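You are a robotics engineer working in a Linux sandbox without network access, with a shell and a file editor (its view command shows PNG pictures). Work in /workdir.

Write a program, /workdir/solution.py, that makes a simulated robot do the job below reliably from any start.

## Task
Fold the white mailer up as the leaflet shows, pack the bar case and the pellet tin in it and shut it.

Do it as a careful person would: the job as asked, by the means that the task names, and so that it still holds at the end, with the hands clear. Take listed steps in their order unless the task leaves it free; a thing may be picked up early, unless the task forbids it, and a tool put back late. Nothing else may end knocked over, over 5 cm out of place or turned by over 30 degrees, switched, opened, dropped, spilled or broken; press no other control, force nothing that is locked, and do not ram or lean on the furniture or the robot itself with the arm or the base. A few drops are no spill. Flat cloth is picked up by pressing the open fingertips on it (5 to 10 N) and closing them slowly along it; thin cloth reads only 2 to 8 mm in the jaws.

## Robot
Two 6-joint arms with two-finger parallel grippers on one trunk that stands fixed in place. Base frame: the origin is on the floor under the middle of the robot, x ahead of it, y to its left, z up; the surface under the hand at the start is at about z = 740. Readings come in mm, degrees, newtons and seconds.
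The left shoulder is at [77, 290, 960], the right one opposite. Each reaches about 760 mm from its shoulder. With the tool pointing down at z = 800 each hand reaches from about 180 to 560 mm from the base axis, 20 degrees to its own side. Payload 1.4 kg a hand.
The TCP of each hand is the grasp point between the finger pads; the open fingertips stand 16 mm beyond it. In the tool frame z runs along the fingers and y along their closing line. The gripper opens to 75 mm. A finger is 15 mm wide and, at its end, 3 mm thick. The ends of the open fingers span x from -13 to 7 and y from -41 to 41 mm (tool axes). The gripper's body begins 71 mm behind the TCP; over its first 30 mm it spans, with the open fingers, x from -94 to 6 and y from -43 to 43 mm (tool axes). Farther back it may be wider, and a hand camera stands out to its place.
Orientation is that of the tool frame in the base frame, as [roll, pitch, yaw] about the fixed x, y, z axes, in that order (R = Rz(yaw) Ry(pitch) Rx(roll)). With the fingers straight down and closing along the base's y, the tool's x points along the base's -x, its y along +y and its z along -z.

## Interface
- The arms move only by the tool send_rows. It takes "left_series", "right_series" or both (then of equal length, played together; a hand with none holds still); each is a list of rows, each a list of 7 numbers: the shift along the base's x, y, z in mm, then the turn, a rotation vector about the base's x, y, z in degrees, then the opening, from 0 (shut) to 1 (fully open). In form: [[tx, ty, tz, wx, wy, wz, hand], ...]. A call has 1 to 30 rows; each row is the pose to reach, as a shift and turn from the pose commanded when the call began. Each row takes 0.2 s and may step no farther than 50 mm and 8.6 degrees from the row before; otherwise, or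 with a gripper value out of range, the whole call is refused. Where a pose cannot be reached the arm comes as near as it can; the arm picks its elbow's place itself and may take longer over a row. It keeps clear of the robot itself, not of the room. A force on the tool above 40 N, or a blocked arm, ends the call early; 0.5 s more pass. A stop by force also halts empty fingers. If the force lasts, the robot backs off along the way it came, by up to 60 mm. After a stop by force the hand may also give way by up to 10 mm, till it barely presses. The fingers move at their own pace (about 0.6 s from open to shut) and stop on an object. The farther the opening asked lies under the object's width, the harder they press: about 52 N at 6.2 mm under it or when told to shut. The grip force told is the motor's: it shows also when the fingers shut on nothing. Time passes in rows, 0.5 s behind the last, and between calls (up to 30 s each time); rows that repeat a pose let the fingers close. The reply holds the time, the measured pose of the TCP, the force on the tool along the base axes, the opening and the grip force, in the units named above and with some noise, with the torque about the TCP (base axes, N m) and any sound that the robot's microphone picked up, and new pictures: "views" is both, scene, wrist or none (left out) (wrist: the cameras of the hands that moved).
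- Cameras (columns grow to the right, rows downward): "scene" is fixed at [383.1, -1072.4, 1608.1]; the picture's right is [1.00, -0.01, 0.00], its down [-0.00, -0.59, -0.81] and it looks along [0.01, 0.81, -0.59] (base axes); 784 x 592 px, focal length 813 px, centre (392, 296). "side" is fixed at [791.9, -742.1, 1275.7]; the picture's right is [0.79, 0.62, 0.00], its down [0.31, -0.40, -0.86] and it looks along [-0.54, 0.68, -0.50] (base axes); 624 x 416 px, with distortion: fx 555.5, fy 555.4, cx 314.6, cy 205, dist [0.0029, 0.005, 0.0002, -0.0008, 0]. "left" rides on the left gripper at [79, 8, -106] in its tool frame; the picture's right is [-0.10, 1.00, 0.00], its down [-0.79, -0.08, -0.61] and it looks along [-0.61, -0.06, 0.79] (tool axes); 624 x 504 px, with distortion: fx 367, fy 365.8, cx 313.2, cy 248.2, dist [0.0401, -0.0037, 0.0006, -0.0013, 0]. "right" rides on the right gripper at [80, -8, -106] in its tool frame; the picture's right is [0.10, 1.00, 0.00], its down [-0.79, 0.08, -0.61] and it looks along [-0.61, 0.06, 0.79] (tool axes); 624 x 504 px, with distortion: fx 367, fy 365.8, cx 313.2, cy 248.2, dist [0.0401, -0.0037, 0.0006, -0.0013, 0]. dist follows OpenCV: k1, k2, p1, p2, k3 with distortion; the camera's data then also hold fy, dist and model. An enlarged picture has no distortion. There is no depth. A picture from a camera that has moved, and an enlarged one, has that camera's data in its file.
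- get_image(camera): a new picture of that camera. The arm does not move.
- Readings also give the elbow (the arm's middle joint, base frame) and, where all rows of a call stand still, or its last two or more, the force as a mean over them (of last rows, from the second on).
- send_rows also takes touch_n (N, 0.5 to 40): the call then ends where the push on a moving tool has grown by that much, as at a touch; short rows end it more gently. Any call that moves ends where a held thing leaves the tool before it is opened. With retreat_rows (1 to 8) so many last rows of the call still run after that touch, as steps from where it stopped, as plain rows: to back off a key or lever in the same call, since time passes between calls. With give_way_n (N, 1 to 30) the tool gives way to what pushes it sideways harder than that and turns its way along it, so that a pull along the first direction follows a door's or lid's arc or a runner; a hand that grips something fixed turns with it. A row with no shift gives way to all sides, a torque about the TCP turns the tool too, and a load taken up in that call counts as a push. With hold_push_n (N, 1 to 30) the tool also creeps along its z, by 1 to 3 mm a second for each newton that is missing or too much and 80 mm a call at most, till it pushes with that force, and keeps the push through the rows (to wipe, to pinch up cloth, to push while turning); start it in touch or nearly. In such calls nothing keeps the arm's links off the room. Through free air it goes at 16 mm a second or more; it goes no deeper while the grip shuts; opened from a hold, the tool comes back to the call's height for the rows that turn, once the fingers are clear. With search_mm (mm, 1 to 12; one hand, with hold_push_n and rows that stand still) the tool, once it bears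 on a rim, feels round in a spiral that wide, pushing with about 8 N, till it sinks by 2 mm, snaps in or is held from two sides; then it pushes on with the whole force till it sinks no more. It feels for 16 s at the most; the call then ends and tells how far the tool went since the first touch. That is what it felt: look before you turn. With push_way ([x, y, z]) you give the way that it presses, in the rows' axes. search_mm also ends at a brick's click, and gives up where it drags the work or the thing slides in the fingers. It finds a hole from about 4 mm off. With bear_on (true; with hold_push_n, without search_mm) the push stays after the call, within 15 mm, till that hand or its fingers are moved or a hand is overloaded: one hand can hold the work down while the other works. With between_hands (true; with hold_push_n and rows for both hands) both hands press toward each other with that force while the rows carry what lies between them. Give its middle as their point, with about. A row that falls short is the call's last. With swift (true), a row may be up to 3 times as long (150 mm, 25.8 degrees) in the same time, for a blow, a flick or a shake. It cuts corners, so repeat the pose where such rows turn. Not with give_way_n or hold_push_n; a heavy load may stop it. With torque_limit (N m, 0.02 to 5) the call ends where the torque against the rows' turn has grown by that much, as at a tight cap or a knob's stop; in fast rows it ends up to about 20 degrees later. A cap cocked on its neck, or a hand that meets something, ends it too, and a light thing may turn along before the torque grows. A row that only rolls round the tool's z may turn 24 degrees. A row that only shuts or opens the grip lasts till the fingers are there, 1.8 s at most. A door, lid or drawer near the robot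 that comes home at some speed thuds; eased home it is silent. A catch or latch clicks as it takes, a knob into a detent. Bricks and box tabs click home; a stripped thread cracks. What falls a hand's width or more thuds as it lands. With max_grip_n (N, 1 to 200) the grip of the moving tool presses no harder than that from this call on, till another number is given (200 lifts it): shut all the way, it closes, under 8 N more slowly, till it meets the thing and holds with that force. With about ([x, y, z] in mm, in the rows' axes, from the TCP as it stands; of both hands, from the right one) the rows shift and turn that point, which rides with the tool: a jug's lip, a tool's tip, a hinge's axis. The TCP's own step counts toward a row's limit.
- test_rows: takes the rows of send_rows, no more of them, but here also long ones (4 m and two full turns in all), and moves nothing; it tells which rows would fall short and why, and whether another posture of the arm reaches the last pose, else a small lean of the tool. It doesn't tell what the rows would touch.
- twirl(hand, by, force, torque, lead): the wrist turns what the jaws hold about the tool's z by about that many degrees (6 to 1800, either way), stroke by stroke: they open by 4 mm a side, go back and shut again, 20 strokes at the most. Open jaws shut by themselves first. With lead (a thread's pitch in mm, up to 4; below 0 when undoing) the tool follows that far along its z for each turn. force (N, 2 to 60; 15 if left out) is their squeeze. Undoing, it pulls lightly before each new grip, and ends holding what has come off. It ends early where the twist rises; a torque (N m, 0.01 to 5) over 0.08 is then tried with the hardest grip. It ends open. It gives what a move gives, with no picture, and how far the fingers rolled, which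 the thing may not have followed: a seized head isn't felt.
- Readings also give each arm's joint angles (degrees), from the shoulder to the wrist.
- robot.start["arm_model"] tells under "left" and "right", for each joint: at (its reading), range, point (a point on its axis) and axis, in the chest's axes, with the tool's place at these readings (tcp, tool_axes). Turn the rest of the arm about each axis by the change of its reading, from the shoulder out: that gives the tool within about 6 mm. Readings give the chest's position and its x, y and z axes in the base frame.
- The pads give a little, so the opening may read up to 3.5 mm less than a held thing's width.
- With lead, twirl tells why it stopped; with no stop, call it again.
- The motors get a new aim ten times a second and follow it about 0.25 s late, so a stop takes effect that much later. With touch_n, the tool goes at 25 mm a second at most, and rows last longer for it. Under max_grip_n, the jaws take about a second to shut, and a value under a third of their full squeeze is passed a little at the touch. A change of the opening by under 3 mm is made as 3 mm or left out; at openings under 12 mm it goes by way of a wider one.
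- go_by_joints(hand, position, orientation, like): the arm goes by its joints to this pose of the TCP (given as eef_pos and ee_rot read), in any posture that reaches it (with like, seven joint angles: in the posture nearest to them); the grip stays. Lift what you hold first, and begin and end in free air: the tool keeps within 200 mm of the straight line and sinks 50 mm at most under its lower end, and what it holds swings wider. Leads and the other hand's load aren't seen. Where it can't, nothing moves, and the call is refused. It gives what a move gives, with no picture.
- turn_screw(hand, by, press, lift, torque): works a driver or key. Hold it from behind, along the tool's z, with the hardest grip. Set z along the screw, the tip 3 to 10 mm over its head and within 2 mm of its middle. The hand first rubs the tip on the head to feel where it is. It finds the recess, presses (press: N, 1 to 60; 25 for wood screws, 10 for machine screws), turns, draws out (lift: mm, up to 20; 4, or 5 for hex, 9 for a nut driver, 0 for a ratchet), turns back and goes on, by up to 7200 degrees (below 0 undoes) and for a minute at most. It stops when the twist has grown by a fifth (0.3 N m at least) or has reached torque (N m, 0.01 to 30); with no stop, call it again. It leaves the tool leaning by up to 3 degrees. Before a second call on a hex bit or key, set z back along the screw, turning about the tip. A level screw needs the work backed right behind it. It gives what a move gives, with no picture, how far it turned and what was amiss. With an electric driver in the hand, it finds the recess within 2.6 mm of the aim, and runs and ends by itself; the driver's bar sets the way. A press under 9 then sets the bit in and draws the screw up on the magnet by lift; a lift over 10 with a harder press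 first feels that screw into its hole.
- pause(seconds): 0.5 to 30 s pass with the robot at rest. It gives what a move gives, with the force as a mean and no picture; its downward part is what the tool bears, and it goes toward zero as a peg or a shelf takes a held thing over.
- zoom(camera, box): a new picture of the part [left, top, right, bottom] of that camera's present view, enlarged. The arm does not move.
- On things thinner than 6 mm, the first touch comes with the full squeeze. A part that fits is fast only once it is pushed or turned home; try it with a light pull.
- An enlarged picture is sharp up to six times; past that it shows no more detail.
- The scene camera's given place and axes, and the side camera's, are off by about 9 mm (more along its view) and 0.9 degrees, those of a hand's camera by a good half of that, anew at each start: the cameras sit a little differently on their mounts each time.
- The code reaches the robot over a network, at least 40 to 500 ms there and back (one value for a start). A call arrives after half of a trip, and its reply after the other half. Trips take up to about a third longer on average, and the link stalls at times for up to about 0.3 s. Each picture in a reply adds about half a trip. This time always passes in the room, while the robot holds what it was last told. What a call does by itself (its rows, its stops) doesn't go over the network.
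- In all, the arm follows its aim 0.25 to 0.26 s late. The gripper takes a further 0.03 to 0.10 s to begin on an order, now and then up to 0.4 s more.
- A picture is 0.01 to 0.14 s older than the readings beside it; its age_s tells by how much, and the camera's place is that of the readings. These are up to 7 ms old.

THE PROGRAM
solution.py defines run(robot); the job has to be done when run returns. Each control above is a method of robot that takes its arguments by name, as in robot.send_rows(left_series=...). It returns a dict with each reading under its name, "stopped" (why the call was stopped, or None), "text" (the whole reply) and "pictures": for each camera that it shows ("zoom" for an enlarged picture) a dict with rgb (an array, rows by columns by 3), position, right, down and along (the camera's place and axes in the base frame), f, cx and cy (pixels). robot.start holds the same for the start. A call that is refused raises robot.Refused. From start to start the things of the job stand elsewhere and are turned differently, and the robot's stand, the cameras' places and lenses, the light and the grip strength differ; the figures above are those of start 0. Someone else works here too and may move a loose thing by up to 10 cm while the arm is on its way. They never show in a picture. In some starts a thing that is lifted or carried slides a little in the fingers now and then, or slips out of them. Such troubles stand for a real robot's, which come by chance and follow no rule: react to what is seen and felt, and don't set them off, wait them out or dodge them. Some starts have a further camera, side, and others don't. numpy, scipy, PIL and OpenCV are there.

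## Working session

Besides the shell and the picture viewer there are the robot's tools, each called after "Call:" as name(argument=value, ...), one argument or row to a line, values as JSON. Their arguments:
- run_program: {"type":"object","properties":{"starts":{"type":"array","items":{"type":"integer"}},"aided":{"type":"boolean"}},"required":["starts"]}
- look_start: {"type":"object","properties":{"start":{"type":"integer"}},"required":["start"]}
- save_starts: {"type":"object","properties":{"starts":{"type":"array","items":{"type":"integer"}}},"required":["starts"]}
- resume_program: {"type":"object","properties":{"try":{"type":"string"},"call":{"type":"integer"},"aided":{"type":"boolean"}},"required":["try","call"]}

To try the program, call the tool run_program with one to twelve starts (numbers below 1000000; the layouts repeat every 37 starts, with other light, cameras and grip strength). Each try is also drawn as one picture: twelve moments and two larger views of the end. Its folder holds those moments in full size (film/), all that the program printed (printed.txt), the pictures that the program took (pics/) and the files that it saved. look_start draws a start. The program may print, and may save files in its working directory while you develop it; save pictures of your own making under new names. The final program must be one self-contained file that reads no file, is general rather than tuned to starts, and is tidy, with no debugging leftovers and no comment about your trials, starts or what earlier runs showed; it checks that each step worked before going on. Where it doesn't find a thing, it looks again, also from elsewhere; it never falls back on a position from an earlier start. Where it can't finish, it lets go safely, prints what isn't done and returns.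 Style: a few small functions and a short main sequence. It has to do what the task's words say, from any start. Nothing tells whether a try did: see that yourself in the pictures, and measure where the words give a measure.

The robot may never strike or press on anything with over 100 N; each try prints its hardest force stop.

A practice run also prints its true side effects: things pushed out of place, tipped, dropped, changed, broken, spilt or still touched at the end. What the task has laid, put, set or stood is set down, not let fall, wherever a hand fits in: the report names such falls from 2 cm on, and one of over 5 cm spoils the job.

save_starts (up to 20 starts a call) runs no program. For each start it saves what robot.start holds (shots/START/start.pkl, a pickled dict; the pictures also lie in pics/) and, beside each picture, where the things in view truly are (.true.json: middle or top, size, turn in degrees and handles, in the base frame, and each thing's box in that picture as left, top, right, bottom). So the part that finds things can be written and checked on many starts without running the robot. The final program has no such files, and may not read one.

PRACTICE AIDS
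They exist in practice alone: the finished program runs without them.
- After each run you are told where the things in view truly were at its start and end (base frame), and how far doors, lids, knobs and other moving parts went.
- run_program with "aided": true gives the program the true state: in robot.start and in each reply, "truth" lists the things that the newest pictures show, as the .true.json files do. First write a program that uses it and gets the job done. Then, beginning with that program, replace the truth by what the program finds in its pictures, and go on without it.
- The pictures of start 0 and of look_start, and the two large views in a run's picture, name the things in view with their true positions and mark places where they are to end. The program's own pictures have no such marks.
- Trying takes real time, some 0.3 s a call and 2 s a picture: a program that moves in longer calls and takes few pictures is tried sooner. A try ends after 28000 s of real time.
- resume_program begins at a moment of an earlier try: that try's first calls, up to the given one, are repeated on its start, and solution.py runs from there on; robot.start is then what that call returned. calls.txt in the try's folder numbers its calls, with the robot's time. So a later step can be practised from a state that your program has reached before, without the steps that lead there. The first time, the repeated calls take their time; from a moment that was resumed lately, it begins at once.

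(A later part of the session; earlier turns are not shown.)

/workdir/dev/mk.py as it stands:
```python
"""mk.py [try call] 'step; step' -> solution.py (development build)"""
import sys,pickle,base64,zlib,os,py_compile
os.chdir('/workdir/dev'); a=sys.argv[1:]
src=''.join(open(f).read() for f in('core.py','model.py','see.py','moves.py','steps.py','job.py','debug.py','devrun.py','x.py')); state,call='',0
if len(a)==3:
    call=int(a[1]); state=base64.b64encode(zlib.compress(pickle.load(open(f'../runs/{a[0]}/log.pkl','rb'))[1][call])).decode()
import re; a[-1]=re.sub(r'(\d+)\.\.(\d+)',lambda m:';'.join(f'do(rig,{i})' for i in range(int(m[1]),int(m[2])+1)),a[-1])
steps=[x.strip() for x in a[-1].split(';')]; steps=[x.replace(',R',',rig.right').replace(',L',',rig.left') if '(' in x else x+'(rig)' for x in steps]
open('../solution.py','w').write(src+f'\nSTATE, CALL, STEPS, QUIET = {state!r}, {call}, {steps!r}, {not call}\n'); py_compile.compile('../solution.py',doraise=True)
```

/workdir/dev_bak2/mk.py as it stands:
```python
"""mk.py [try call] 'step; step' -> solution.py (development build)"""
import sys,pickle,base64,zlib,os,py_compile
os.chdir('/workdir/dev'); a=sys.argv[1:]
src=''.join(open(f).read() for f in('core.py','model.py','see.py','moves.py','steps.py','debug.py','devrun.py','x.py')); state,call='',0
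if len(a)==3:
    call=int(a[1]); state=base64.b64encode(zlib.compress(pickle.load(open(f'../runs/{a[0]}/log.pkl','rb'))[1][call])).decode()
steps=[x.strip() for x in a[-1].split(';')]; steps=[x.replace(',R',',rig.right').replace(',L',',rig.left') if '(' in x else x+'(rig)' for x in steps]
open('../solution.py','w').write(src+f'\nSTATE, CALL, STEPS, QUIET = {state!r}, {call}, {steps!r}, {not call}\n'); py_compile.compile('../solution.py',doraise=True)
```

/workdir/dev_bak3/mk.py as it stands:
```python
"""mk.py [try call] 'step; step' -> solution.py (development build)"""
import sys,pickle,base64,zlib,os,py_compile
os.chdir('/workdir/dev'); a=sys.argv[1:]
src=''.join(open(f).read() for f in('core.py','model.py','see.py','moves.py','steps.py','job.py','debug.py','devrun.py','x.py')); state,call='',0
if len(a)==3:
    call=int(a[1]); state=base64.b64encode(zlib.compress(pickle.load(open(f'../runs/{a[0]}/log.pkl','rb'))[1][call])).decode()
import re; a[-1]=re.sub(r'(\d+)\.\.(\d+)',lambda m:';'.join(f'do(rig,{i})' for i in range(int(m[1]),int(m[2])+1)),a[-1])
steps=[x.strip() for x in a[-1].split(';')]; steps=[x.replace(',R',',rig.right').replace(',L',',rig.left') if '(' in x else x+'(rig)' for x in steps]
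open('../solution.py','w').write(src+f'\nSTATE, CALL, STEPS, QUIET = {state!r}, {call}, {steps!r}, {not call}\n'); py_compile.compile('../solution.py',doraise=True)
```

```bash
cd /workdir/dev; cat steps.py
```

```text
# ---------------------------------------------------------------- folding

class Crease:
    """A crease through point; out is the way that its flap lies before folding, toward the way that it folds."""

    def __init__(self, point, out, toward=UP):
        self.point, self.out, self.toward = point, out, toward
        self.axis = np.cross(out, toward)

    def along(self, angle):
        return cos(angle) * self.out + sin(angle) * self.toward

    def at(self, angle, radius):
        return self.point + radius * self.along(angle)

    def angle_of(self, point):
        return (np.degrees(np.arctan2((point - self.point) @ self.toward, (point - self.point) @ self.out)) + 90) % 360 - 90

    def hand(self, angle):
        """Tool axes with the fingers along the flap at this angle, pointing at the crease, and the camera toward the robot."""
        x, z = -np.sign(self.axis[0]) * self.axis, -self.along(angle)
        return np.column_stack([x, np.cross(z, x), z])

    @property
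    def outer_finger(self):
        return 1 if self.hand(90)[:, 1] @ self.out > 0 else -1

    def push(self, angle, radius, axes, force, width=0, finger=0):
        """A fingertip on the flap's outer face, pushing square to it."""
        normal = self.along(angle + 90)
        return Aim(self.at(angle, radius) - 3 * normal, axes, width, force * normal, finger)


def hands_for(rig, crease):
    """The hand on the flap's side, which works it, and the other one, which holds."""
    return rig.arms if crease.out[1] > 0 else rig.arms[::-1]


def carry_edge(rig, arm, crease, length, thrust, lift, top):
    """Nothing fits under a flat flap: a finger, set down by its edge, pushes against it and takes it up by friction."""
    height = arm.tip(arm.aim.finger)[2] - crease.point[2]
    edge = lambda angle, force: arm.aim._replace(point=crease.at(angle, length) + height * UP, force=force)
    rig.move(arm, edge(0, -crease.out - 3 * UP), edge(0, -thrust * crease.out - 3 * UP), step=10)
    status(rig, 'pushed')
    arc = lambda a: edge(a, -thrust * crease.along(a) + lift * min(1, a / 15) * crease.along(a + 90))
    rig.move(arm, *map(arc, np.linspace(0, top, 7)[1:]), step=12)
    status(rig, 'carried')
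    rig.move(arm, edge(top, NONE), shifted(edge(top, NONE), 20 * crease.along(top)), step=20)


def sweep_over(rig, arm, crease, radius, most, pauses):
    """Pushes a wall over as far as it goes, the harder the more it lags, so that it springs back to nearly upright."""
    push = lambda a, force: crease.push(a, radius, crease.hand(np.interp(a, (50, 110, 150), (32, 44, 52))), force)
    angle, force = 10, 4
    while force < 12 and angle < 140:
        goal = min(angle + 26, 155)
        rig.move(arm, *[push(a, force) for a in np.linspace(angle, goal, 4)[1:]], step=12)
        angle = crease.angle_of(arm.tip())
        force += max(-1, (goal - angle - 3) / 4)
    status(rig, f'swept {angle:.0f} {force:.1f}')
    rig.move(arm, push(148, 12), push(153, most), step=12)
    for _ in range(pauses):
        rig.robot.pause(seconds=28)
    status(rig, 'held')
    rig.move(arm, *[push(a, max(0, a - 90) / 20) for a in np.linspace(angle, 60, 5)], step=20)


def crack_lid(rig):
    box = rig.box
    lid = Crease(box.at(0, 115, HALF_CARD), box.y)
    worker, holder = hands_for(rig, lid)
    aims = {worker: Aim(box.at(0, 286), lid.hand(73), 75, -3 * UP, lid.outer_finger), holder: Aim(box.at(0, 20, 3), lid.hand(115), 0, -20 * UP)}
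    rig.swing(*[(arm, raised(aim, 50)) for arm, aim in aims.items()])
    press(rig, aims)
    carry_edge(rig, worker, lid, 160, 9, 1.4, 52)
    rig.together({holder: [raised(holder.aim, z) for z in (2, 60)], worker: [raised(worker.aim, z) for z in (10, 20)]})
    status(rig, 'gap')


def fold_front(rig):
    """Presses on the raised lid, so that the blank tips up and a finger gets under the front wall, and sweeps that over."""
    box = rig.box
    if box.folds['lid'] < 8:
        crack_lid(rig)
    front = Crease(box.at(35 * np.sign(box.x[0]), -54, HALF_CARD), -box.y)
    worker, holder = hands_for(rig, front)
    tip, before = Aim(box.at(0, 165, 3), front.hand(95), 0, -5 * UP), Aim(front.at(2, 85), front.hand(32))
    rig.swing((worker, raised(before, 50)), (holder, raised(tip, 90)))
    press(rig, {holder: tip, worker: before}, 50)
    status(rig, 'tipped')
    rig.move(worker, before._replace(point=front.at(4, 42)), step=15)
    hold = Aim(box.at(0, 22, 3), front.hand(122), 0, -20 * UP)
    rig.move(holder, raised(tip, 2), raised(tip, 70), raised(hold, 60))
    status(rig, 'dropped')
    press(rig, {holder: hold})
    status(rig, 'held')
    sweep_over(rig, worker, front, 49, 14, 1)
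    draw_off(rig, holder, worker)
    status(rig, 'front free')


def fold_back(rig):
    box = rig.box
    back = Crease(box.at(0, 54, HALF_CARD), box.y)
    worker, holder = hands_for(rig, back)
    lid = Crease(box.at(0, 115, HALF_CARD), box.y)
    hold, before = Aim(box.at(0, -19, 3), back.hand(106), 0, -20 * UP), Aim(lid.at(2, 180), lid.hand(32))
    rig.swing((worker, raised(before, 70)), (holder, raised(hold, 90)))
    press(rig, {holder: hold, worker: before})
    rig.move(worker, *[lid.push(a, r, before.axes, a / 70) for a, r in ((4, 140), (25, 130), (50, 120), (72, 110))], step=25)
    status(rig, 'lid up')
    rig.move(worker, *[lid.push(a, r, before.axes, 1.5) for a, r in ((72, 60), (70, 25))], back.push(10, 58, before.axes, 2), step=20)
    status(rig, 'under')
    sweep_over(rig, worker, back, 52, 15, 2)
    rig.together({worker: [shifted(worker.aim, 60 * box.y - 25 * UP), Aim(box.at(0, 290, 15), before.axes)], holder: [raised(hold, 2), raised(hold, 110)]})
    rig.move(worker, raised(worker.aim, 150), step=45)
    status(rig, 'back free')


def carry_box(rig, arm, goal):
    """Takes the box by its front wall and slides it to this x, y and yaw."""
    start, folds = rig.belief.values[:3], rig.belief.values[3:]
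    goal = goal + (0, 0, 360 * round((start[2] - goal[2]) / 360))
    camera = min(-1, 1, key=lambda way: way * (rig.box.x + Mailer(np.r_[goal, folds]).x) @ vec(1, -arm.side, 0))
    places = [Mailer(np.r_[start + s * (goal - start), folds]) for s in np.linspace(0, 1, 5)]
    path = [Aim(box.on('front wall', 0, -82), tool(camera * box.x, camera * box.x, 20), 0) for box in places]
    grip = within_reach(arm, path[0]._replace(width=50), raised(path[0], 80))[0]
    path = [aim._replace(axes=turn(UP, box.yaw - start[2]) @ grip.axes) for aim, box in zip(path, places)]
    above = within_reach(arm, shifted(grip, 30 * rig.box.y + 215 * UP))[0]
    rig.swing(*[(each, above if each is arm else rest_aim(each)) for each in rig.arms])
    rig.move(arm, raised(grip, 80), raised(grip, 20), grip, step=40)
    rig.move(arm, path[0], hold=4, max_grip_n=20)
    status(rig, 'gripped')
    rig.move(arm, *[raised(aim, 3) for aim in path], path[-1], step=20)
    rig.belief.values[:3] = goal
    status(rig, 'carried')
    rig.move(arm, path[-1]._replace(width=50), hold=1, max_grip_n=200)
    lift_off(rig, arm, by=110)


def face_box(rig):
    """Turns the box till its front is toward the robot."""
    carry_box(rig, rig.left if rig.box.y[1] > 0 else rig.right, vec(rig.station, 0, -90))


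def faced(rig):
    return abs(rig.box.centre[:2] - (rig.station + 5, 0)).max() < 20 and rig.box.y[0] > cos(7)


def outward(box, arm):
    return -arm.side * box.x


def hold_base(rig, arm, force):
    out = outward(rig.box, arm)
    return Aim(rig.box.at(0, 3, 3) + 35 * out, turn(rig.box.x, 9) @ tool(out, out, 23), 0, -force * UP)


def ear_path(box, arm, wall, last):
    """The fingertips' way round an ear's crease. The springy wall gives way, first inward and then outward."""
    out, path, first = outward(box, arm), [], min(0, box.folds[f'{arm.name} {wall.split()[0]} ear'])
    for angle, radius, force in (first - 28, 72, 0), (first - 38, 39, 0), (first, 39, 1), *((a, 39, 2) for a in range(20, 140, 26)), (150, 39, last):
        bent = box.folded({wall: box.folds[wall] + np.interp(angle, (-50, 0, 50, 150), (0, 12, 10, -10))})
        ear = Crease(bent.on(wall, -95 * arm.side, 68 * PANELS[wall][2][1]), out, bent.frames[wall][0][:, 2])
        path.append(ear.push(angle, radius, tool(-out - 0.2 * box.y, out, 32), force))
    return path


def fold_ears(rig, worker, holder):
    """Pushes the two ears on the worker's side round, far into the box."""
    box, hold = rig.box, hold_base(rig, holder, 11)
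    out, paths = outward(box, worker), [ear_path(box, worker, wall + ' wall', last) for wall, last in (('front', 3.3), ('back', 4.5)) if box.folds[f'{worker.name} {wall} ear'] < 72]
    clear = lambda aim: shifted(aim, (170 - (aim.point - box.centre) @ out) * out + 3 * UP)
    rig.swing((holder, raised(hold, 110)), (worker, raised(clear(paths[0][0]), 50)))
    press(rig, {holder: hold})
    for path in paths:
        rig.move(worker, clear(path[0]), *path[:2])
        rig.move(worker, *path[2:], step=12)
        status(rig, 'ear')
        rig.move(worker, *[shifted(aim, NONE) for aim in path[-2:3:-1]], clear(path[4]))
    draw_off(rig, holder, worker, by=100)


def right_back_wall(rig, arm):
    """Nudges the back wall upright, by the lid's wing, so that its ear goes under the side wall's top."""
    box, out = rig.box, outward(rig.box, arm)
    behind = lambda angle, beside: Aim(box.folded({'back wall': angle}).on('lid', -beside * arm.side, 165, -4), tool(-out, out, 55))
    rig.swing((arm, behind(60, 260)))
    rig.move(arm, behind(60, 100), *[behind(a, 100)._replace(force=-box.y) for a in (72, 84, 96)], step=40)
    status(rig, 'righted')
    rig.move(arm, behind(86, 100), behind(76, 110), step=10)
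    rig.move(arm, behind(70, 260), step=45)


def hold_front(box, arm, angle):
    """A grip on the front wall that holds it at this angle."""
    out = outward(box, arm)
    return Aim(box.folded({'front wall': angle}).on('front wall', -40 * arm.side, -85), turn(box.x, 90 - angle) @ tool(out, out, 25), 0, -12 * UP)


def side_hand(crease, angle, back=20):
    """The hand at a side wall, leant toward the robot."""
    return turn((0, -1, 0), back) @ crease.hand(angle)


def grip_front(rig, holder, worker, waiting):
    """One hand takes the box by its front wall, while the other goes to wait at this aim."""
    hold = hold_front(rig.box, holder, 86)
    rig.swing((holder, raised(hold._replace(width=50), 80)), (worker, raised(waiting, 50)))
    rig.together({holder: [raised(hold._replace(width=50), z) for z in (20, 0)], worker: [raised(waiting, z) for z in (20, 0)]})
    rig.move(holder, raised(hold, 0), hold=4, max_grip_n=30)
    if not 1 < holder.width < 7:
        raise Failed('the front wall was missed')
    return hold


def raise_side(rig, worker, holder, foot):
    """Lifts the box by its front wall, to get a finger under the side wall, and pushes that upright."""
    before = Aim(foot.at(2, 150), foot.hand(35))
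    radius = 105 if rig.box.folds[worker.name + ' outer wall'] < 25 else 80
    lift = lambda *angles: [foot.push(a, radius, side_hand(foot, 35 + a / 4, a / 5), 1.4, 0, -foot.outer_finger) for a in angles]
    hold = grip_front(rig, holder, worker, before)
    rig.move(holder, raised(hold, 28), step=10)
    rig.move(worker, before._replace(point=foot.at(2, 105)), step=20)
    rig.move(holder, raised(hold, 0), hold, step=10)
    status(rig, 'under')
    if rig.box.folds[holder.name + ' outer wall'] < 80:
        rig.move(worker, *lift(15, 30, 45, 20), before._replace(point=foot.at(8, 170)))
        right_back_wall(rig, worker)
        rig.swing((worker, raised(before, 20)))
        rig.move(worker, raised(before, 4), before._replace(point=foot.at(5, 105)))
        status(rig, 'under')
    rig.move(worker, *lift(15, 30, 50, 70, 88), step=20)
    status(rig, 'up')


def straddle_side(rig, worker, holder, foot):
    """Pushes a rolled side wall that has sprung back upright with one finger, and its inner wall down with the other."""
    start = rig.box.folds[worker.name + ' outer wall']
    push = lambda angle, radius, hand, width, force: foot.push(angle, radius, side_hand(foot, hand), force, width, foot.outer_finger)
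    waiting = raised(push(start - 20, 75, 40, 75, 0), 50)
    rig.move(holder, grip_front(rig, holder, worker, waiting))
    if rig.box.folds[holder.name + ' outer wall'] < 80:
        right_back_wall(rig, worker)
        rig.swing((worker, waiting))
    rig.move(worker, push(start - 20, 70, 40, 75, 0), push(start - 15, 52, 40, 75, 0), push(start, 48, 40, 75, 2), step=15)
    status(rig, 'straddled')
    rig.move(worker, push(70, 48, 48, 70, 3), push(88, 48, 58, 58, 4), push(90, 44, 72, 48, 3), push(90, 34, 82, 44, 2), push(90, 26, 90, 42, 0), step=10)
    status(rig, 'up')


def roll_side(rig, worker, holder, top):
    """Rolls the inner wall over the ears and down, between the front and back walls, with one of the open fingers."""
    inner = -top.outer_finger
    push = lambda *stages: [top.push(a, r, side_hand(top, h), f, w, inner) for a, r, f, h, w in stages]
    rig.move(worker, *push((95, 32, 2, 60, 10), (110, 28, 4, 65, 20), (135, 26, 5, 75, 40), (160, 26, 5, 85, 65)), step=15)
    for angle in 86, 88.5, 83.5:
        rig.move(holder, hold_front(rig.box, holder, angle))
        rig.move(worker, *push((180, 28, 4.5, 90, 75), (195, 36, 3.5, 90, 75), (205, 40, 3.5, 90, 75)), step=10)
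        status(rig, 'over')
        if worker.tip(inner)[2] < TABLE + 54:
            rig.move(worker, *push((225, 44, 3.5, 90, 66)), step=10)
            return
        rig.move(worker, *push((160, 28, 3, 90, 70)), step=15)
    raise Failed('the inner wall does not go down')


def latch_side(rig, arm, top):
    """Pinches the double wall and drags it down, till its tabs click into their slots."""
    pinch, clicks = Aim(top.point - 5 * top.out - 39 * UP, side_hand(top, 90), 0, -2 * UP), rig.clicks
    rig.move(arm, pinch._replace(width=45), pinch._replace(width=25), hold=1)
    for grip, drag in (14, 24), (8, 22), (20, 27):
        rig.move(arm, pinch, hold=5, max_grip_n=200)
        status(rig, 'pinched')
        rig.move(arm, pinch, hold=2, max_grip_n=grip)
        rig.move(arm, pinch._replace(force=-drag * UP), hold=2, step=20)
        status(rig, 'dragged')
        rig.move(arm, raised(pinch, -8), raised(pinch, -8)._replace(width=22), hold=1)
        if rig.clicks > clicks:
            break
        rig.move(arm, raised(pinch, 0)._replace(width=22))
    rig.move(arm, raised(pinch, -8)._replace(width=45))
    status(rig, 'opened')


def fold_side(rig, worker, holder):
    """Raises a side wall, rolls it over the ears and pinches it till its tabs are in."""
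    foot, top = (Crease(rig.box.at(-98.2 * worker.side, y, HALF_CARD + z), outward(rig.box, worker)) for y, z in ((-15, 0), (-5, 61)))
    if worker.name in rig.rolled:
        straddle_side(rig, worker, holder, foot)
    else:
        raise_side(rig, worker, holder, foot)
        roll_side(rig, worker, holder, top)
        rig.rolled.add(worker.name)
    latch_side(rig, worker, top)
    draw_off(rig, worker, by=100)
    rig.move(holder, raised(holder.aim, 0), raised(holder.aim, 0)._replace(width=30), hold=1, max_grip_n=200)
    draw_off(rig, holder, by=100)


# ---------------------------------------------------------------- packing and shutting

def regrip(rig, arm, item, camera, place):
    """Takes up the item where it lies in the box."""
    camera = turn(UP, place[2]) @ camera
    aim = Aim(rig.box.at(*place[:2], 7), tool(camera, camera, 15), item.width + 14)
    rig.swing((arm, raised(aim, 110)))
    rig.move(arm, raised(aim, 30), aim._replace(force=-UP), step=15)
    if not grip_item(rig, arm, item):
        raise Failed('the fingers missed it')
    rig.move(arm, raised(arm.aim, 24), step=8)


def fetch(rig, arm, item, camera, x, y):
    """Brings the item to above this place in the box; gives the aim that sets it down there."""
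    box, inside = rig.box, match_packed(rig.views, item, rig.box)
    rig.packed.discard(item.name)
    rig.swing(*[(each, rest_aim(each)) for each in rig.arms])
    if inside is None:
        pick_up(rig, arm, item, rig.parked[item.name])
    else:
        regrip(rig, arm, item, camera, inside)
    grasp = arm.aim
    axes = turn(UP, np.degrees(np.arctan2(*camera[1::-1]) - np.arctan2(*grasp.axes[1::-1, 0]))) @ grasp.axes
    aim = Aim(box.at(x, y, 7), axes, 0)
    if inside is None:
        beside = shifted(aim, 200 * outward(box, arm))
        rig.move(arm, raised(grasp, 13), step=7)
        rig.swing((arm, raised(beside, 12)))
        rig.move(arm, raised(beside, 78), raised(aim, 78))
    status(rig, 'fetched')
    return aim


def pack_case(rig, arm):
    set_down(rig, arm, CASE, fetch(rig, arm, CASE, outward(rig.box, arm), 0, 9), 54)
    rig.packed.add(CASE.name)
    status(rig, 'laid')
    draw_off(rig, arm, by=110)


def shove_case(rig, arm):
    """Shoves the case up to the back wall, by opening the fingers between it and the front wall."""
    box, out = rig.box, outward(rig.box, arm)
    shove = Aim(box.at(0, -32, 8), tool(out, out, 15))
    rig.swing((arm, raised(shove, 110)), (rig.right, rest_aim(rig.right)))
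    rig.move(arm, raised(shove, 25), shove, step=20)
    status(rig, 'before')
    rig.move(arm, shifted(shove, 16 * box.y)._replace(width=43), hold=1, step=5)
    status(rig, 'shoved')
    rig.move(arm, shifted(shove, 10 * box.y)._replace(width=20))
    draw_off(rig, arm, by=110)


def pack_tin(rig, arm):
    """Lowers the tin along the front wall, and slides it up to the case, so that it leaves room for the tuck flap."""
    box = rig.box
    aim = fetch(rig, arm, TIN, -box.y, 0, -16)
    front, back = shifted(aim, -12 * box.y), shifted(aim, 2 * box.y)
    rig.move(arm, raised(aim, 24), raised(front, 24), raised(front, 8), raised(back, 3), step=12)
    status(rig, 'in')
    set_down(rig, arm, TIN, back, 66)
    rig.packed.add(TIN.name)
    status(rig, 'laid')
    draw_off(rig, arm, by=110)


def hand_beside(up, out, lean, camera):
    """Tool axes in the plane of a panel, leant from up toward out, with the camera inward (1) or outward (-1)."""
    x, z = camera * (sin(lean) * up - cos(lean) * out), -cos(lean) * up - sin(lean) * out
    return np.column_stack([x, np.cross(z, x), z])


def hold_floor(rig, arm):
    """Presses the packed box down, beside the tin."""
    box, out = rig.box, outward(rig.box, arm)
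    return Aim(box.at(0, -9, 3) + 45 * out, turn(box.x, 12) @ tool(out, out, 22), 0, -13 * UP)


def fold_tuck(rig, worker, holder):
    """Grips the tuck flap from the side and rolls it over, while the lid is bent back to keep the hand within its range."""
    box, out, hold = rig.box, outward(rig.box, worker), hold_floor(rig, holder)

    def grip(angle, lid):
        bent = box.folded({'lid': lid + 90 - box.folds['back wall']})
        tuck = Crease(bent.on('lid', -35 * worker.side, 219.5), *bent.frames['lid'][0].T[1:])
        return Aim(tuck.at(angle, 25), hand_beside(tuck.along(angle), out, 68, -1))
    path = [grip(angle, -15 - 0.3 * angle) for angle in np.linspace(box.folds['tuck flap'], 108, 7)]
    first, last = path[0]._replace(point=box.on('tuck flap', -35 * worker.side, 245), width=65), path[-2]._replace(width=40)
    beside, first = within_reach(worker, shifted(first, 75 * out), first)
    rig.swing((holder, raised(hold, 130)), (worker, beside))
    press(rig, {holder: hold})
    rig.move(worker, first, path[0]._replace(width=30), step=20)
    rig.move(worker, path[0], hold=3, max_grip_n=30)
    status(rig, 'gripped')
    rig.move(worker, *path, hold=2, step=15)
    status(rig, 'rolled')
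    rig.move(worker, path[-2], last, shifted(last, 75 * out), step=20, max_grip_n=200)
    status(rig, 'let go')
    draw_off(rig, holder, worker, by=90)


def fold_wing(rig, worker, holder):
    """Grips a wing and rolls it forward; then pushes it on with one finger, the other behind the lid, and pinches it flat."""
    box, out, hold = rig.box, outward(rig.box, worker), hold_floor(rig, holder)
    rest = box.folds['lid'] + box.folds['back wall'] - 90
    upright = max(rest, -12)

    def wing_at(lid):
        bent = box.folded({'lid': lid + 90 - box.folds['back wall']})
        up, inward = bent.frames['lid'][0].T[1:]
        return Crease(bent.on('lid', -86.8 * worker.side, 170), out, inward), up

    def grip(angle, lid, width=0):
        wing, up = wing_at(lid)
        return Aim(wing.at(angle, 24), hand_beside(up, wing.along(angle), 58, -1), width)

    def push(angle, lid, force, width):
        wing, up = wing_at(lid)
        axes = hand_beside(up, out, 50, 1)
        return within_reach(worker, wing.push(angle, 36, axes, force, width, np.sign(axes[:, 1] @ wing.toward)))[0]
    first = grip(box.folds[worker.name + ' lid wing'], upright, 60)._replace(point=grip(box.folds[worker.name + ' lid wing'], rest).point)
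    rig.swing((holder, raised(hold, 130)), (worker, within_reach(worker, backed(first, 70))[0]))
    press(rig, {holder: hold})
    path = [grip(angle, upright) for angle in np.linspace(box.folds[worker.name + ' lid wing'], 90, 6)]
    rig.move(worker, *within_reach(worker, first), path[0]._replace(width=30), step=20)
    rig.move(worker, path[0], hold=3, max_grip_n=30)
    status(rig, 'gripped')
    rig.move(worker, *path, step=15)
    status(rig, 'rolled')
    rig.move(worker, grip(65, upright), grip(45, upright), grip(40, upright, 45), backed(grip(40, upright, 45), 70), step=25, max_grip_n=200)
    status(rig, 'let go')
    path = [push(*stage) for stage in ((20, rest, 0, 20), (50, rest + 3, 1, 35), (75, rest + 5, 2, 55), (100, rest + 3, 3, 55),
                                       (125, (rest + upright) / 2, 3, 45), (150, upright, 2, 28))]
    rig.swing((worker, within_reach(worker, shifted(path[0], 55 * out))[0]))
    for a in path[:2], path[2:4], path[4:]:
        rig.move(worker, *a, step=12)
        status(rig, 'wing')
    rig.move(worker, push(176, upright, 0, 0), hold=4, max_grip_n=20)
    rig.robot.pause(seconds=6)
    status(rig, 'pinched')
    last = push(85, upright, 0, 75)
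    rig.move(worker, push(150, upright, 0, 35), push(120, upright, 0, 65), last, *within_reach(worker, backed(last, 50)), step=25, max_grip_n=200)
    status(rig, 'let go')
    draw_off(rig, holder, by=110)


def shut_lid(rig, worker, holder):
    """One finger draws the lid down by the tuck flap and, while the other hand backs the box, pushes the flap in behind
    the front wall. The second finger then presses the lid home."""
    box, out = rig.box.folded({'back wall': 90}), outward(rig.box, worker)
    hand = lambda pitch: turn(box.x, pitch) @ tool(out, out, 25)
    front = -np.sign(hand(0)[:, 1] @ box.y)

    def on_tuck(lid, tuck, back, down):
        point = box.folded({'lid': lid, 'tuck flap': tuck}).on('tuck flap', 0, 258, -3)
        return within_reach(worker, Aim(point, hand(np.interp(lid + tuck, (40, 110), (0, 30))), 50, back * box.y - down * UP, front))[0]
    on_lid = lambda lid, pitch, back, down: Aim(box.folded({'lid': lid}).on('lid', 0, 175, -3), hand(pitch), 50, back * box.y - down * UP, -front)
    backing = lambda gap, force: Aim(box.at(0, 58 + gap, 42), turn(box.x, -16) @ tool(-out, -out, 50), 0, -force * box.y)
    aside = within_reach(holder, shifted(backing(20, 0), 90 * UP - 190 * out))[0]
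    first = on_tuck(box.folds['lid'], box.folds['tuck flap'], 0, 0)._replace(point=rig.box.on('tuck flap', 0, 258, -4))
    rig.swing((worker, within_reach(worker, raised(first, 35))[0]), (holder, aside))
    rig.move(worker, first, *[on_tuck(*stage) for stage in ((-5, 66, 0, 1), (10, 76, 0, 2), (24, 82, 0.5, 2.5), (36, 84, 1, 2.5)) if stage[0] > box.folds['lid']], step=12)
    status(rig, 'down')
    rig.move(holder, shifted(backing(15, 0), -130 * out), backing(15, 0), backing(0, 0), step=25)
    status(rig, 'backed')
    for lid, tuck, force in (40, 95, 3), (44, 108, 5), (47, 116, 6.5), (56, 116, 6.5), (64, 114, 6):
        rig.together({worker: [on_tuck(max(lid, box.folds['lid'] - 6), tuck, force, 2.5)], holder: [backing(0, force)]}, step=8)
        status(rig, f'tuck {lid}')
    rig.together({worker: [on_lid(74, 16, 3, 5), on_lid(83, 4, 0, 9)], holder: [backing(0, 3), backing(15, 0)]}, step=8)
    status(rig, 'home')
    rig.move(holder, shifted(backing(15, 0), -130 * out), aside)
    rig.move(worker, on_lid(92, -6, 0, 15), step=8)
    status(rig, 'home')
    rig.robot.pause(seconds=20)
    draw_off(rig, worker)
```

```bash
cd /workdir/dev; cat debug.py devrun.py rt.py ed.py; cat x.py
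```

```text
# ---------------------------------------------------------------- development only
TRUTH, SEEN, LAST = {}, [None], {}
_note = Rig.note


def say(*words):
    if globals().get('QUIET'):
        print(*words, file=open('status.txt', 'a'))
    else:
        print(*words)


def _take(reply):
    for x in reply.get('truth') or []:
        TRUTH[x['name'].replace('white mailer ', '')] = x


def note(self, reply):
    _take(reply)
    for line in reply['text'].split('\n'):
        if any(word in line for word in ('sound', 'click', 'thud', 'heard')):
            say('  ~', line[:150])
    return _note(self, reply)


Rig.note = note
if 'Sim' in globals():
    _swing = Rig.swing

    def swing(self, *pairs):
        self.robot.free = [arm.name for arm, _ in pairs]
        _swing(self, *pairs)
        self.robot.free = ()
    Rig.swing = swing
_short = lambda n: ''.join(w[0] for w in n.split()).upper() if ' ' in n else n
_f = lambda v: ','.join(f'{x:.0f}' for x in v)


def status(rig, tag, show=True):
    if not show:
        return
    box = rig.box
    out = [f'{tag}:']
    if not np.array_equal(rig.belief.values[:19].round(), SEEN[0]):
        SEEN[0] = rig.belief.values[:19].round()
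        out += [f'box {_f(rig.belief.values[:3])}'] + [f'{_short(k)}{v:.0f}' for k, v in box.folds.items() if abs(v) > 2.5] + ['|']
    if 'white mailer' in TRUTH:
        m = TRUTH['white mailer']
        now = {'at': f"{_f(m['centre'][:2])},{m['yaw']:.0f}", 'tilt': f"{m['tilt']:.0f}", **{_short(k): f"{v['now']:.0f}" for k, v in TRUTH.items() if 'now' in v}}
        R = turn(UP, m['yaw'])
        for k in 'bar case', 'pellet tin':
            if k in TRUTH and np.linalg.norm(d := R.T @ (vec(*TRUTH[k]['centre']) - m['centre'])) < 130:
                now['@' + k[0]] = _f(d) + f",{(TRUTH[k]['yaw'] - m['yaw'] + 90) % 180 - 90:.0f}" * (k == 'bar case') + f" t{TRUTH[k]['tilt']:.0f}" * (TRUTH[k].get('tilt', 0) > 3)
        out += [k + v for k, v in now.items() if v != LAST.get(k, '0') and (k == 'at' or k[0] == '@' or abs(float(v) - float(LAST.get(k, 0))) > 0.5 + ('W' not in k[1:])) and not LAST.update({k: v})]
    for a in rig.arms:
        tip = box.axes.T @ (a.tip(a.aim.finger) - box.centre)
        if abs(np.r_[tip, a.width] - LAST.get(a.name, 0)).max() > 1.5 and np.linalg.norm(tip) < 290:
            LAST[a.name] = np.r_[tip, a.width]
            out += [f"| {a.name[0].upper()} {_f(tip)} e {_f(box.axes.T @ (a.tip(a.aim.finger) - a.aim.point))} F {_f(box.axes.T @ a.force)}" + f" w{a.width:.0f}" * (0.5 < a.width < 74)]
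    say(*out, *(rig.robot.report() if 'Sim' in globals() else ()))
    if 'Sim' in globals():
        rig.robot.snap(tag)


# ---------------------------------------------------------------- development only: checkpoints
import base64, pickle, traceback, zlib


def dump(rig):
    arms = [{k: tuple(v) if k == 'aim' else v for k, v in a.__dict__.items()} for a in rig.arms]
    return pickle.dumps(dict(belief=rig.belief.__dict__, parked=rig.parked, packed=rig.packed, rolled=rig.rolled, station=rig.station, arms=arms))


def restore(robot, state):
    state, rig = pickle.loads(state), Rig.__new__(Rig)
    rig.robot, rig.belief, rig.parked, rig.clicks = robot, Belief(), state['parked'], 0
    rig.packed, rig.rolled = state.get('packed', set()), state.get('rolled', set())
    rig.station, rig.views = state.get('station', 360), []
    rig.belief.__dict__.update(state['belief'])
    rig.arms = rig.left, rig.right = Arm.__new__(Arm), Arm.__new__(Arm)
    for a, d in zip(rig.arms, state['arms']):
        a.__dict__.update(d)
        a.aim = Aim(*a.aim)
    return rig


def do(rig, index):
    step = job(*rig.arms)[index]
    if not step.done(rig):
        carry_out(rig, step)


class LogRobot:
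    def __init__(s, r, n):
        s._r, s.start, s.Refused, s.n, s.states = r, r.start, r.Refused, n, {}
        s.log = [('start', {}, s._strip(r.start), n)]

    def _strip(s, r):
        r = dict(r)
        if 'pictures' in r:
            r['pictures'] = {c: {k: v for k, v in p.items() if k != 'rgb'} for c, p in r['pictures'].items()}
        return r

    def __getattr__(s, n):
        f = getattr(s._r, n)

        def call(**k):
            r = f(**k)
            s.n += 1
            s.log.append((n, k, s._strip(r), s.n))
            _take(r)
            return r
        return call


SURVEYS, _track = [], track


def track(rig, views, *args):
    if not SURVEYS or SURVEYS[-1]['n'] != rig.robot.n:
        SURVEYS.append(dict(n=rig.robot.n, state=dump(rig), args=args, truth={k: v['now'] for k, v in TRUTH.items() if 'now' in v},
                            views=[(v.arm.name, {**v.lens, 'rgb': cv2.imencode('.png', v.lens['rgb'])[1]}) for v in views]))
    return _track(rig, views, *args)


def run(robot):
    robot = LogRobot(robot, CALL)
    rig = restore(robot, zlib.decompress(base64.b64decode(STATE))) if STATE else Rig(robot)
    try:
        for step in STEPS:
            eval(step)
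            robot.states[robot.n] = dump(rig)
            say(f'== {robot.n} {step}')
    except Failed as e:
        print('FAILED', step, e)
    except Exception:
        print(traceback.format_exc()[-600:])
    finally:
        pickle.dump((robot.log, robot.states, SURVEYS), open('log.pkl', 'wb'))
"""rt.py <in state|x,y,yaw[,hinge=..]> <out state> 'steps' [view] : replica run"""
import sys,time
from sim import *
from sim import HINGES as SH
import sim
exec(''.join(open(f).read() for f in('core.py','model.py','see.py','moves.py','steps.py','job.py','debug.py','x.py')))
exec(open('devrun.py').read().split('class LogRobot')[0])
a=sys.argv
import re; a[3]=re.sub(r'(\d+)\.\.(\d+)',lambda m:';'.join(f'do(rig,{i})' for i in range(int(m[1]),int(m[2])+1)),a[3])
if ',' in a[1]:
    b,h=eval(f'(lambda *a,**k:(a,k))({a[1]})'); s=Sim(box=b,case=(380,480,100),tin=(380,-480),edge=min(b[0]-130,270),err=0.05,seed=1); s.set_hinges(**h); rig=Rig(s); rig.belief.values[:3]=b
    rig.belief.spread*=.01; rig.station=b[0]; rig.parked={CASE.name:vec(380,480,0),TIN.name:vec(380,-480,0)}
    for k,v in h.items(): rig.belief.values[3+HINGES.index(k.replace('_',' '))]=v
    rig.swing(*[(x,watch_aim(rig,x)) for x in rig.arms])
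else:
    s=Sim(edge=230,err=0.05,seed=1); s.load(f'/tmp/{a[1]}.sim'); rig=restore(s,open(f'/tmp/{a[1]}.rig','rb').read())
s.views=eval(a[4]) if len(a)>4 else [((-520,0,200),(0,0,60))]; L,R=rig.arms
try:
    for x in a[3].split(';'): eval(x.strip() if '(' in x else x.strip()+'(rig)')
except Failed as e: print('FAILED',e)
finally:
    s.snap('end'); s.film(4,n=16); s.save(f'/tmp/{a[2]}.sim'); open(f'/tmp/{a[2]}.rig','wb').write(dump(rig))
def sub(f,a,b):
    s=open('/workdir/dev/'+f).read(); assert s.count(a)==1,(f,a,s.count(a)); open('/workdir/dev/'+f,'w').write(s.replace(a,b))
def fn(f,name,new):
    import re
    s=open('/workdir/dev/'+f).read(); m=re.search(rf'^def {name}\(.*?(?=^\S|\Z)',s,re.S|re.M); assert m,name
    tail='\n\n\n' if m.end()<len(s) else '\n'
    open('/workdir/dev/'+f,'w').write(s[:m.start()]+(new.strip('\n')+tail if new.strip() else '')+s[m.end():])
```

```bash
cd /workdir/dev; export OMP_NUM_THREADS=1; ls /tmp/*.sim; python3 mk.py '0..17' && echo compiled; time timeout 560 python3 rt.py ears x '9..17' 2>&1 | cut -c1-170 | tail -70
```

```text
/tmp/A.sim
/tmp/A2.sim
/tmp/A3.sim
/tmp/B.sim
/tmp/B2.sim
/tmp/F.sim
/tmp/case.sim
/tmp/ears.sim
/tmp/ears1.sim
/tmp/ears76.sim
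/tmp/ears88.sim
/tmp/ears90.sim
/tmp/faced.sim
/tmp/far.sim
/tmp/packed.sim
/tmp/shut.sim
/tmp/side.sim
/tmp/side1.sim
/tmp/side2.sim
/tmp/w.sim
/tmp/wings.sim
/tmp/x.sim
/tmp/xx.sim
compiled
under: box 358,-0,-90 FW79 BW78 lid-21 RFE84 RBE83 LFE84 LBE83 | at357,1,-89 FW86 BW77 lid-19 RFE83 RBE83 ROW6 RWT4 RIW3 LFE83 LBE83 | L -43,-59,30 e -3,-2,-3 F 1,0,-14 w
righted: tilt5 FW91 BW91 lid-9 ROW15 RWT-0 RIW-0 RLW3 | R 100,62,110 e -0,-2,1 F -2,-4,0
under: tilt0 FW86 BW78 lid-19 RLW-0 | R 201,-16,11 e -1,-1,0 F -2,-3,1
up: BW77 RFE89 RBE88 ROW85 RWT4 RIW3 | R 103,-16,108 e -2,-1,1 F -1,-4,-0
over: BW79 ROW87 RWT68 RIW62 | R 65,-7,48 e 5,-2,-1 F 0,-1,-6
  ~ heard: click, click
pinched: RBE90 ROW89 RWT85 RIW96 | R 94,-3,24 e 1,2,1 F -2,-0,-4 w10
dragged: BW81 RWT88 RIW93 | R 94,-3,23 e 1,2,-1 F -2,-0,-26 w10
opened: BW82 RWT86 RIW89 | R 94,-6,14 e 1,-1,-1 F -0,-1,-1 w45
seen: box 357,1,-89 FW84 BW84 lid-20 RFE81 RBE81 ROW86 RWT81 RIW86 LFE84 LBE84 | BW83 RWT89 RIW90
under: at356,3,-89 BW84 RWT90 LOW8 LWT4 LIW4 | L -204,-15,3 e -1,-0,-2 F 2,-2,2 | R 40,-58,30 e 0,-2,-3 F 0,-0,-13 w3
up: LFE89 LBE89 LOW86 LIW3 | L -104,-14,107 e 1,1,1 F 1,-4,0
over: BW85 ROW90 LOW88 LWT92 LIW34 | L -67,-7,47 e -6,-2,-1 F 0,-1,-7
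  ~ heard: click, click
pinched: LOW90 LWT91 LIW90 | L -96,-4,23 e -3,1,-0 F 1,1,-3 w10
dragged:
opened: BW84 LWT90 | L -96,-5,14 e -2,-0,-1 F -0,-1,-1 w45
seen: box 356,3,-89 FW82 BW86 lid-21 RFE80 RBE81 ROW86 RWT80 RIW86 LFE81 LBE82 LOW86 LWT81 LIW86 | FW84
bar case [380. 479. -80.] [381.  478.  -80.1]:
fetched: @b1,7,86,0 | L 0,6,82 e 0,-3,-3 F 3,3,2 w43 SWING left finger 0 x bar case
laid: @b-2,5,10,0 | L 0,6,6 e 0,-3,-1 F -1,-0,-1 w54
seen: box 356,3,-89 FW82 BW85 lid-20 RFE80 RBE81 ROW86 RWT79 RIW86 LFE80 LBE81 LOW86 LWT79 LIW86 |
packed [-1.  5.  0.]:
packed [-1.  5.  0.]:
before: | L -0,-35,6 e -0,-3,-2 F -1,-1,-1
shoved: @b-0,29,10,-2 | L 1,-20,8 e 1,-4,0 F 2,5,-1 w43
seen: box 357,3,-89 FW82 BW85 lid-20 RFE80 RBE81 ROW86 RWT78 RIW86 LFE80 LBE81 LOW86 LWT78 LIW86 |
packed [-1. 29. -3.]:
pellet tin [ 378. -478.    0.] [ 377. -477.    0.]:
fetched: @p-0,-12,87 | R -1,-18,83 e -1,-2,-2 F -3,3,1 w52 SWING right finger 0 x pellet tin
in: at361,3,-89 @b-1,31,10,0 @p2,-17,12 | R 2,-18,8 e 2,-4,-2 F -2,4,-0 w52
laid: @p2,-17,10 | R -1,-16,6 e -1,-2,-1 F 1,1,-1 w66
seen: box 362,4,-89 FW82 BW85 lid-20 RFE79 RBE81 ROW86 RWT77 RIW85 LFE80 LBE81 LOW86 LWT77 LIW86 |
packed None:
gripped: BW87 lid-14 TF2 | L -46,-11,4 e -1,-2,1 F 1,-0,-18 | R 36,93,189 e 1,0,1 F -2,-3,-1 w3
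rolled: at361,4,-89 BW84 lid-42 TF108 @b-0,31,10,0 @p3,-16,10 | R 35,110,146 e -0,-4,1 F -3,1,-4 w3
let go: at362,4,-89 lid-24 TF55 RLW-1 @b-0,31,10,1 @p3,-17,10 | R 110,110,157 e 0,-0,1 F 1,-3,1 w40
seen: box 363,4,-88 FW81 BW85 lid-20 TF56 RFE79 RBE81 ROW87 RWT76 RIW85 LFE80 LBE81 LOW86 LWT75 LIW85 | at362,4,-88 lid-19 RLW-0 @b0,31,10,0 @p2,-17,10
gripped: BW88 lid-10 RLW1 | R 110,68,118 e -1,-2,2 F -1,-2,-1 w3
rolled: BW84 lid-7 RLW90 | R 86,47,124 e -1,0,3 F -4,3,-1 w3
let go: lid-19 RLW45 | R 151,26,165 e 0,0,2 F 1,-2,-1 w45
wing: BW86 lid-17 RLW55 | R 112,53,124 e -0,-2,1 F -3,-5,0 w35
wing: RLW102 | R 84,48,127 e 1,2,-0 F -4,4,-1 w55
wing: BW84 lid-15 RLW142 @b-1,31,10,0 @p1,-16,10 | R 63,58,122 e 6,8,1 F -5,-4,-1 w28
pinched: BW88 lid-8 RLW179 | R 58,64,119 e 7,-1,2 F -6,1,-2 w3
let go: BW84 lid-19 RLW102 @p2,-17,10 | R 132,44,157 e 1,1,2 F 1,2,1
seen: box 363,4,-88 FW82 BW85 lid-19 TF55 RFE80 RBE81 RLW96 ROW88 RWT75 RIW85 LFE80 LBE81 LOW87 LWT74 LIW85 | RLW99
gripped: BW88 lid-10 LLW1 @b0,31,10,0 @p2,-16,10 | L -110,68,118 e 0,-3,2 F 1,-2,-1 w3 | R 46,-11,4 e 1,-2,1 F -0,-0,-18
rolled: BW84 lid-7 LLW90 | L -86,47,123 e 1,-0,2 F 4,2,-2 w3 right j5 x tuck flap
let go: lid-19 LLW45 | L -151,27,165 e 0,0,1 F -2,-2,-1 w45
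wing: BW86 lid-17 LLW55 | L -112,54,123 e 0,-2,1 F 3,-5,1 w35
wing: LLW103 | L -84,48,126 e -1,2,-0 F 4,4,-1 w55
wing: at363,4,-89 BW84 lid-15 LLW143 @b-0,31,10,0 @p3,-17,10 | L -62,58,121 e -5,7,1 F 5,-4,-1 w28
pinched: BW87 lid-8 LLW180 | L -57,66,118 e -6,1,1 F 5,2,-2 w4 right j5 x tuck flap
let go: BW84 lid-19 LLW102 | L -132,44,156 e -1,1,1 F -1,2,1 right j5 x tuck flap
seen: box 364,4,-89 FW82 BW85 lid-19 TF56 RFE80 RBE81 RLW97 ROW88 RWT74 RIW85 LFE80 LBE81 LLW98 LOW88 LWT74 LIW85 | LLW99
down: BW90 lid38 TF84 @b-0,30,10,0 | L -192,79,129 e -2,1,-3 F 0,2,1 | R 3,-43,129 e 3,-0,-1 F 2,-2,-3 w50
backed: | L 0,58,42 e 0,-0,0 F -0,-5,1
tuck 40: TF100 | R 3,-38,121 e 3,5,3 F -1,3,-6 w50
tuck 44: lid42 TF115 | R 3,-32,113 e 3,7,7 F -0,7,-8 w50
tuck 47: BW89 lid51 | R 3,-39,100 e 3,-2,2 F -0,10,-8 w51
tuck 56: lid63 @b-0,31,10,0 | R 3,-44,81 e 3,-3,-3 F -0,6,-6 w51
tuck 64: lid71 | R 3,-46,67 e 3,-2,-3 F -0,5,-4 w51
home: BW90 lid91 TF88 | L 1,73,42 e 1,-0,0 F 0,5,-1 | R 3,-6,63 e 3,-0,-9 F -0,2,-5 w50
home: at362,3,-89 @b-1,31,10,0 @p2,-16,10 | L -191,80,135 e -1,2,3 F -1,2,1
seen: box 363,3,-89 FW82 BW90 lid81 TF87 RFE80 RBE82 RLW97 ROW89 RWT74 RIW85 LFE80 LBE82 LLW98 LOW88 LWT73 LIW85 | lid88 TF91
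real	1m18.254s
user	1m17.244s
sys	0m0.105s
```

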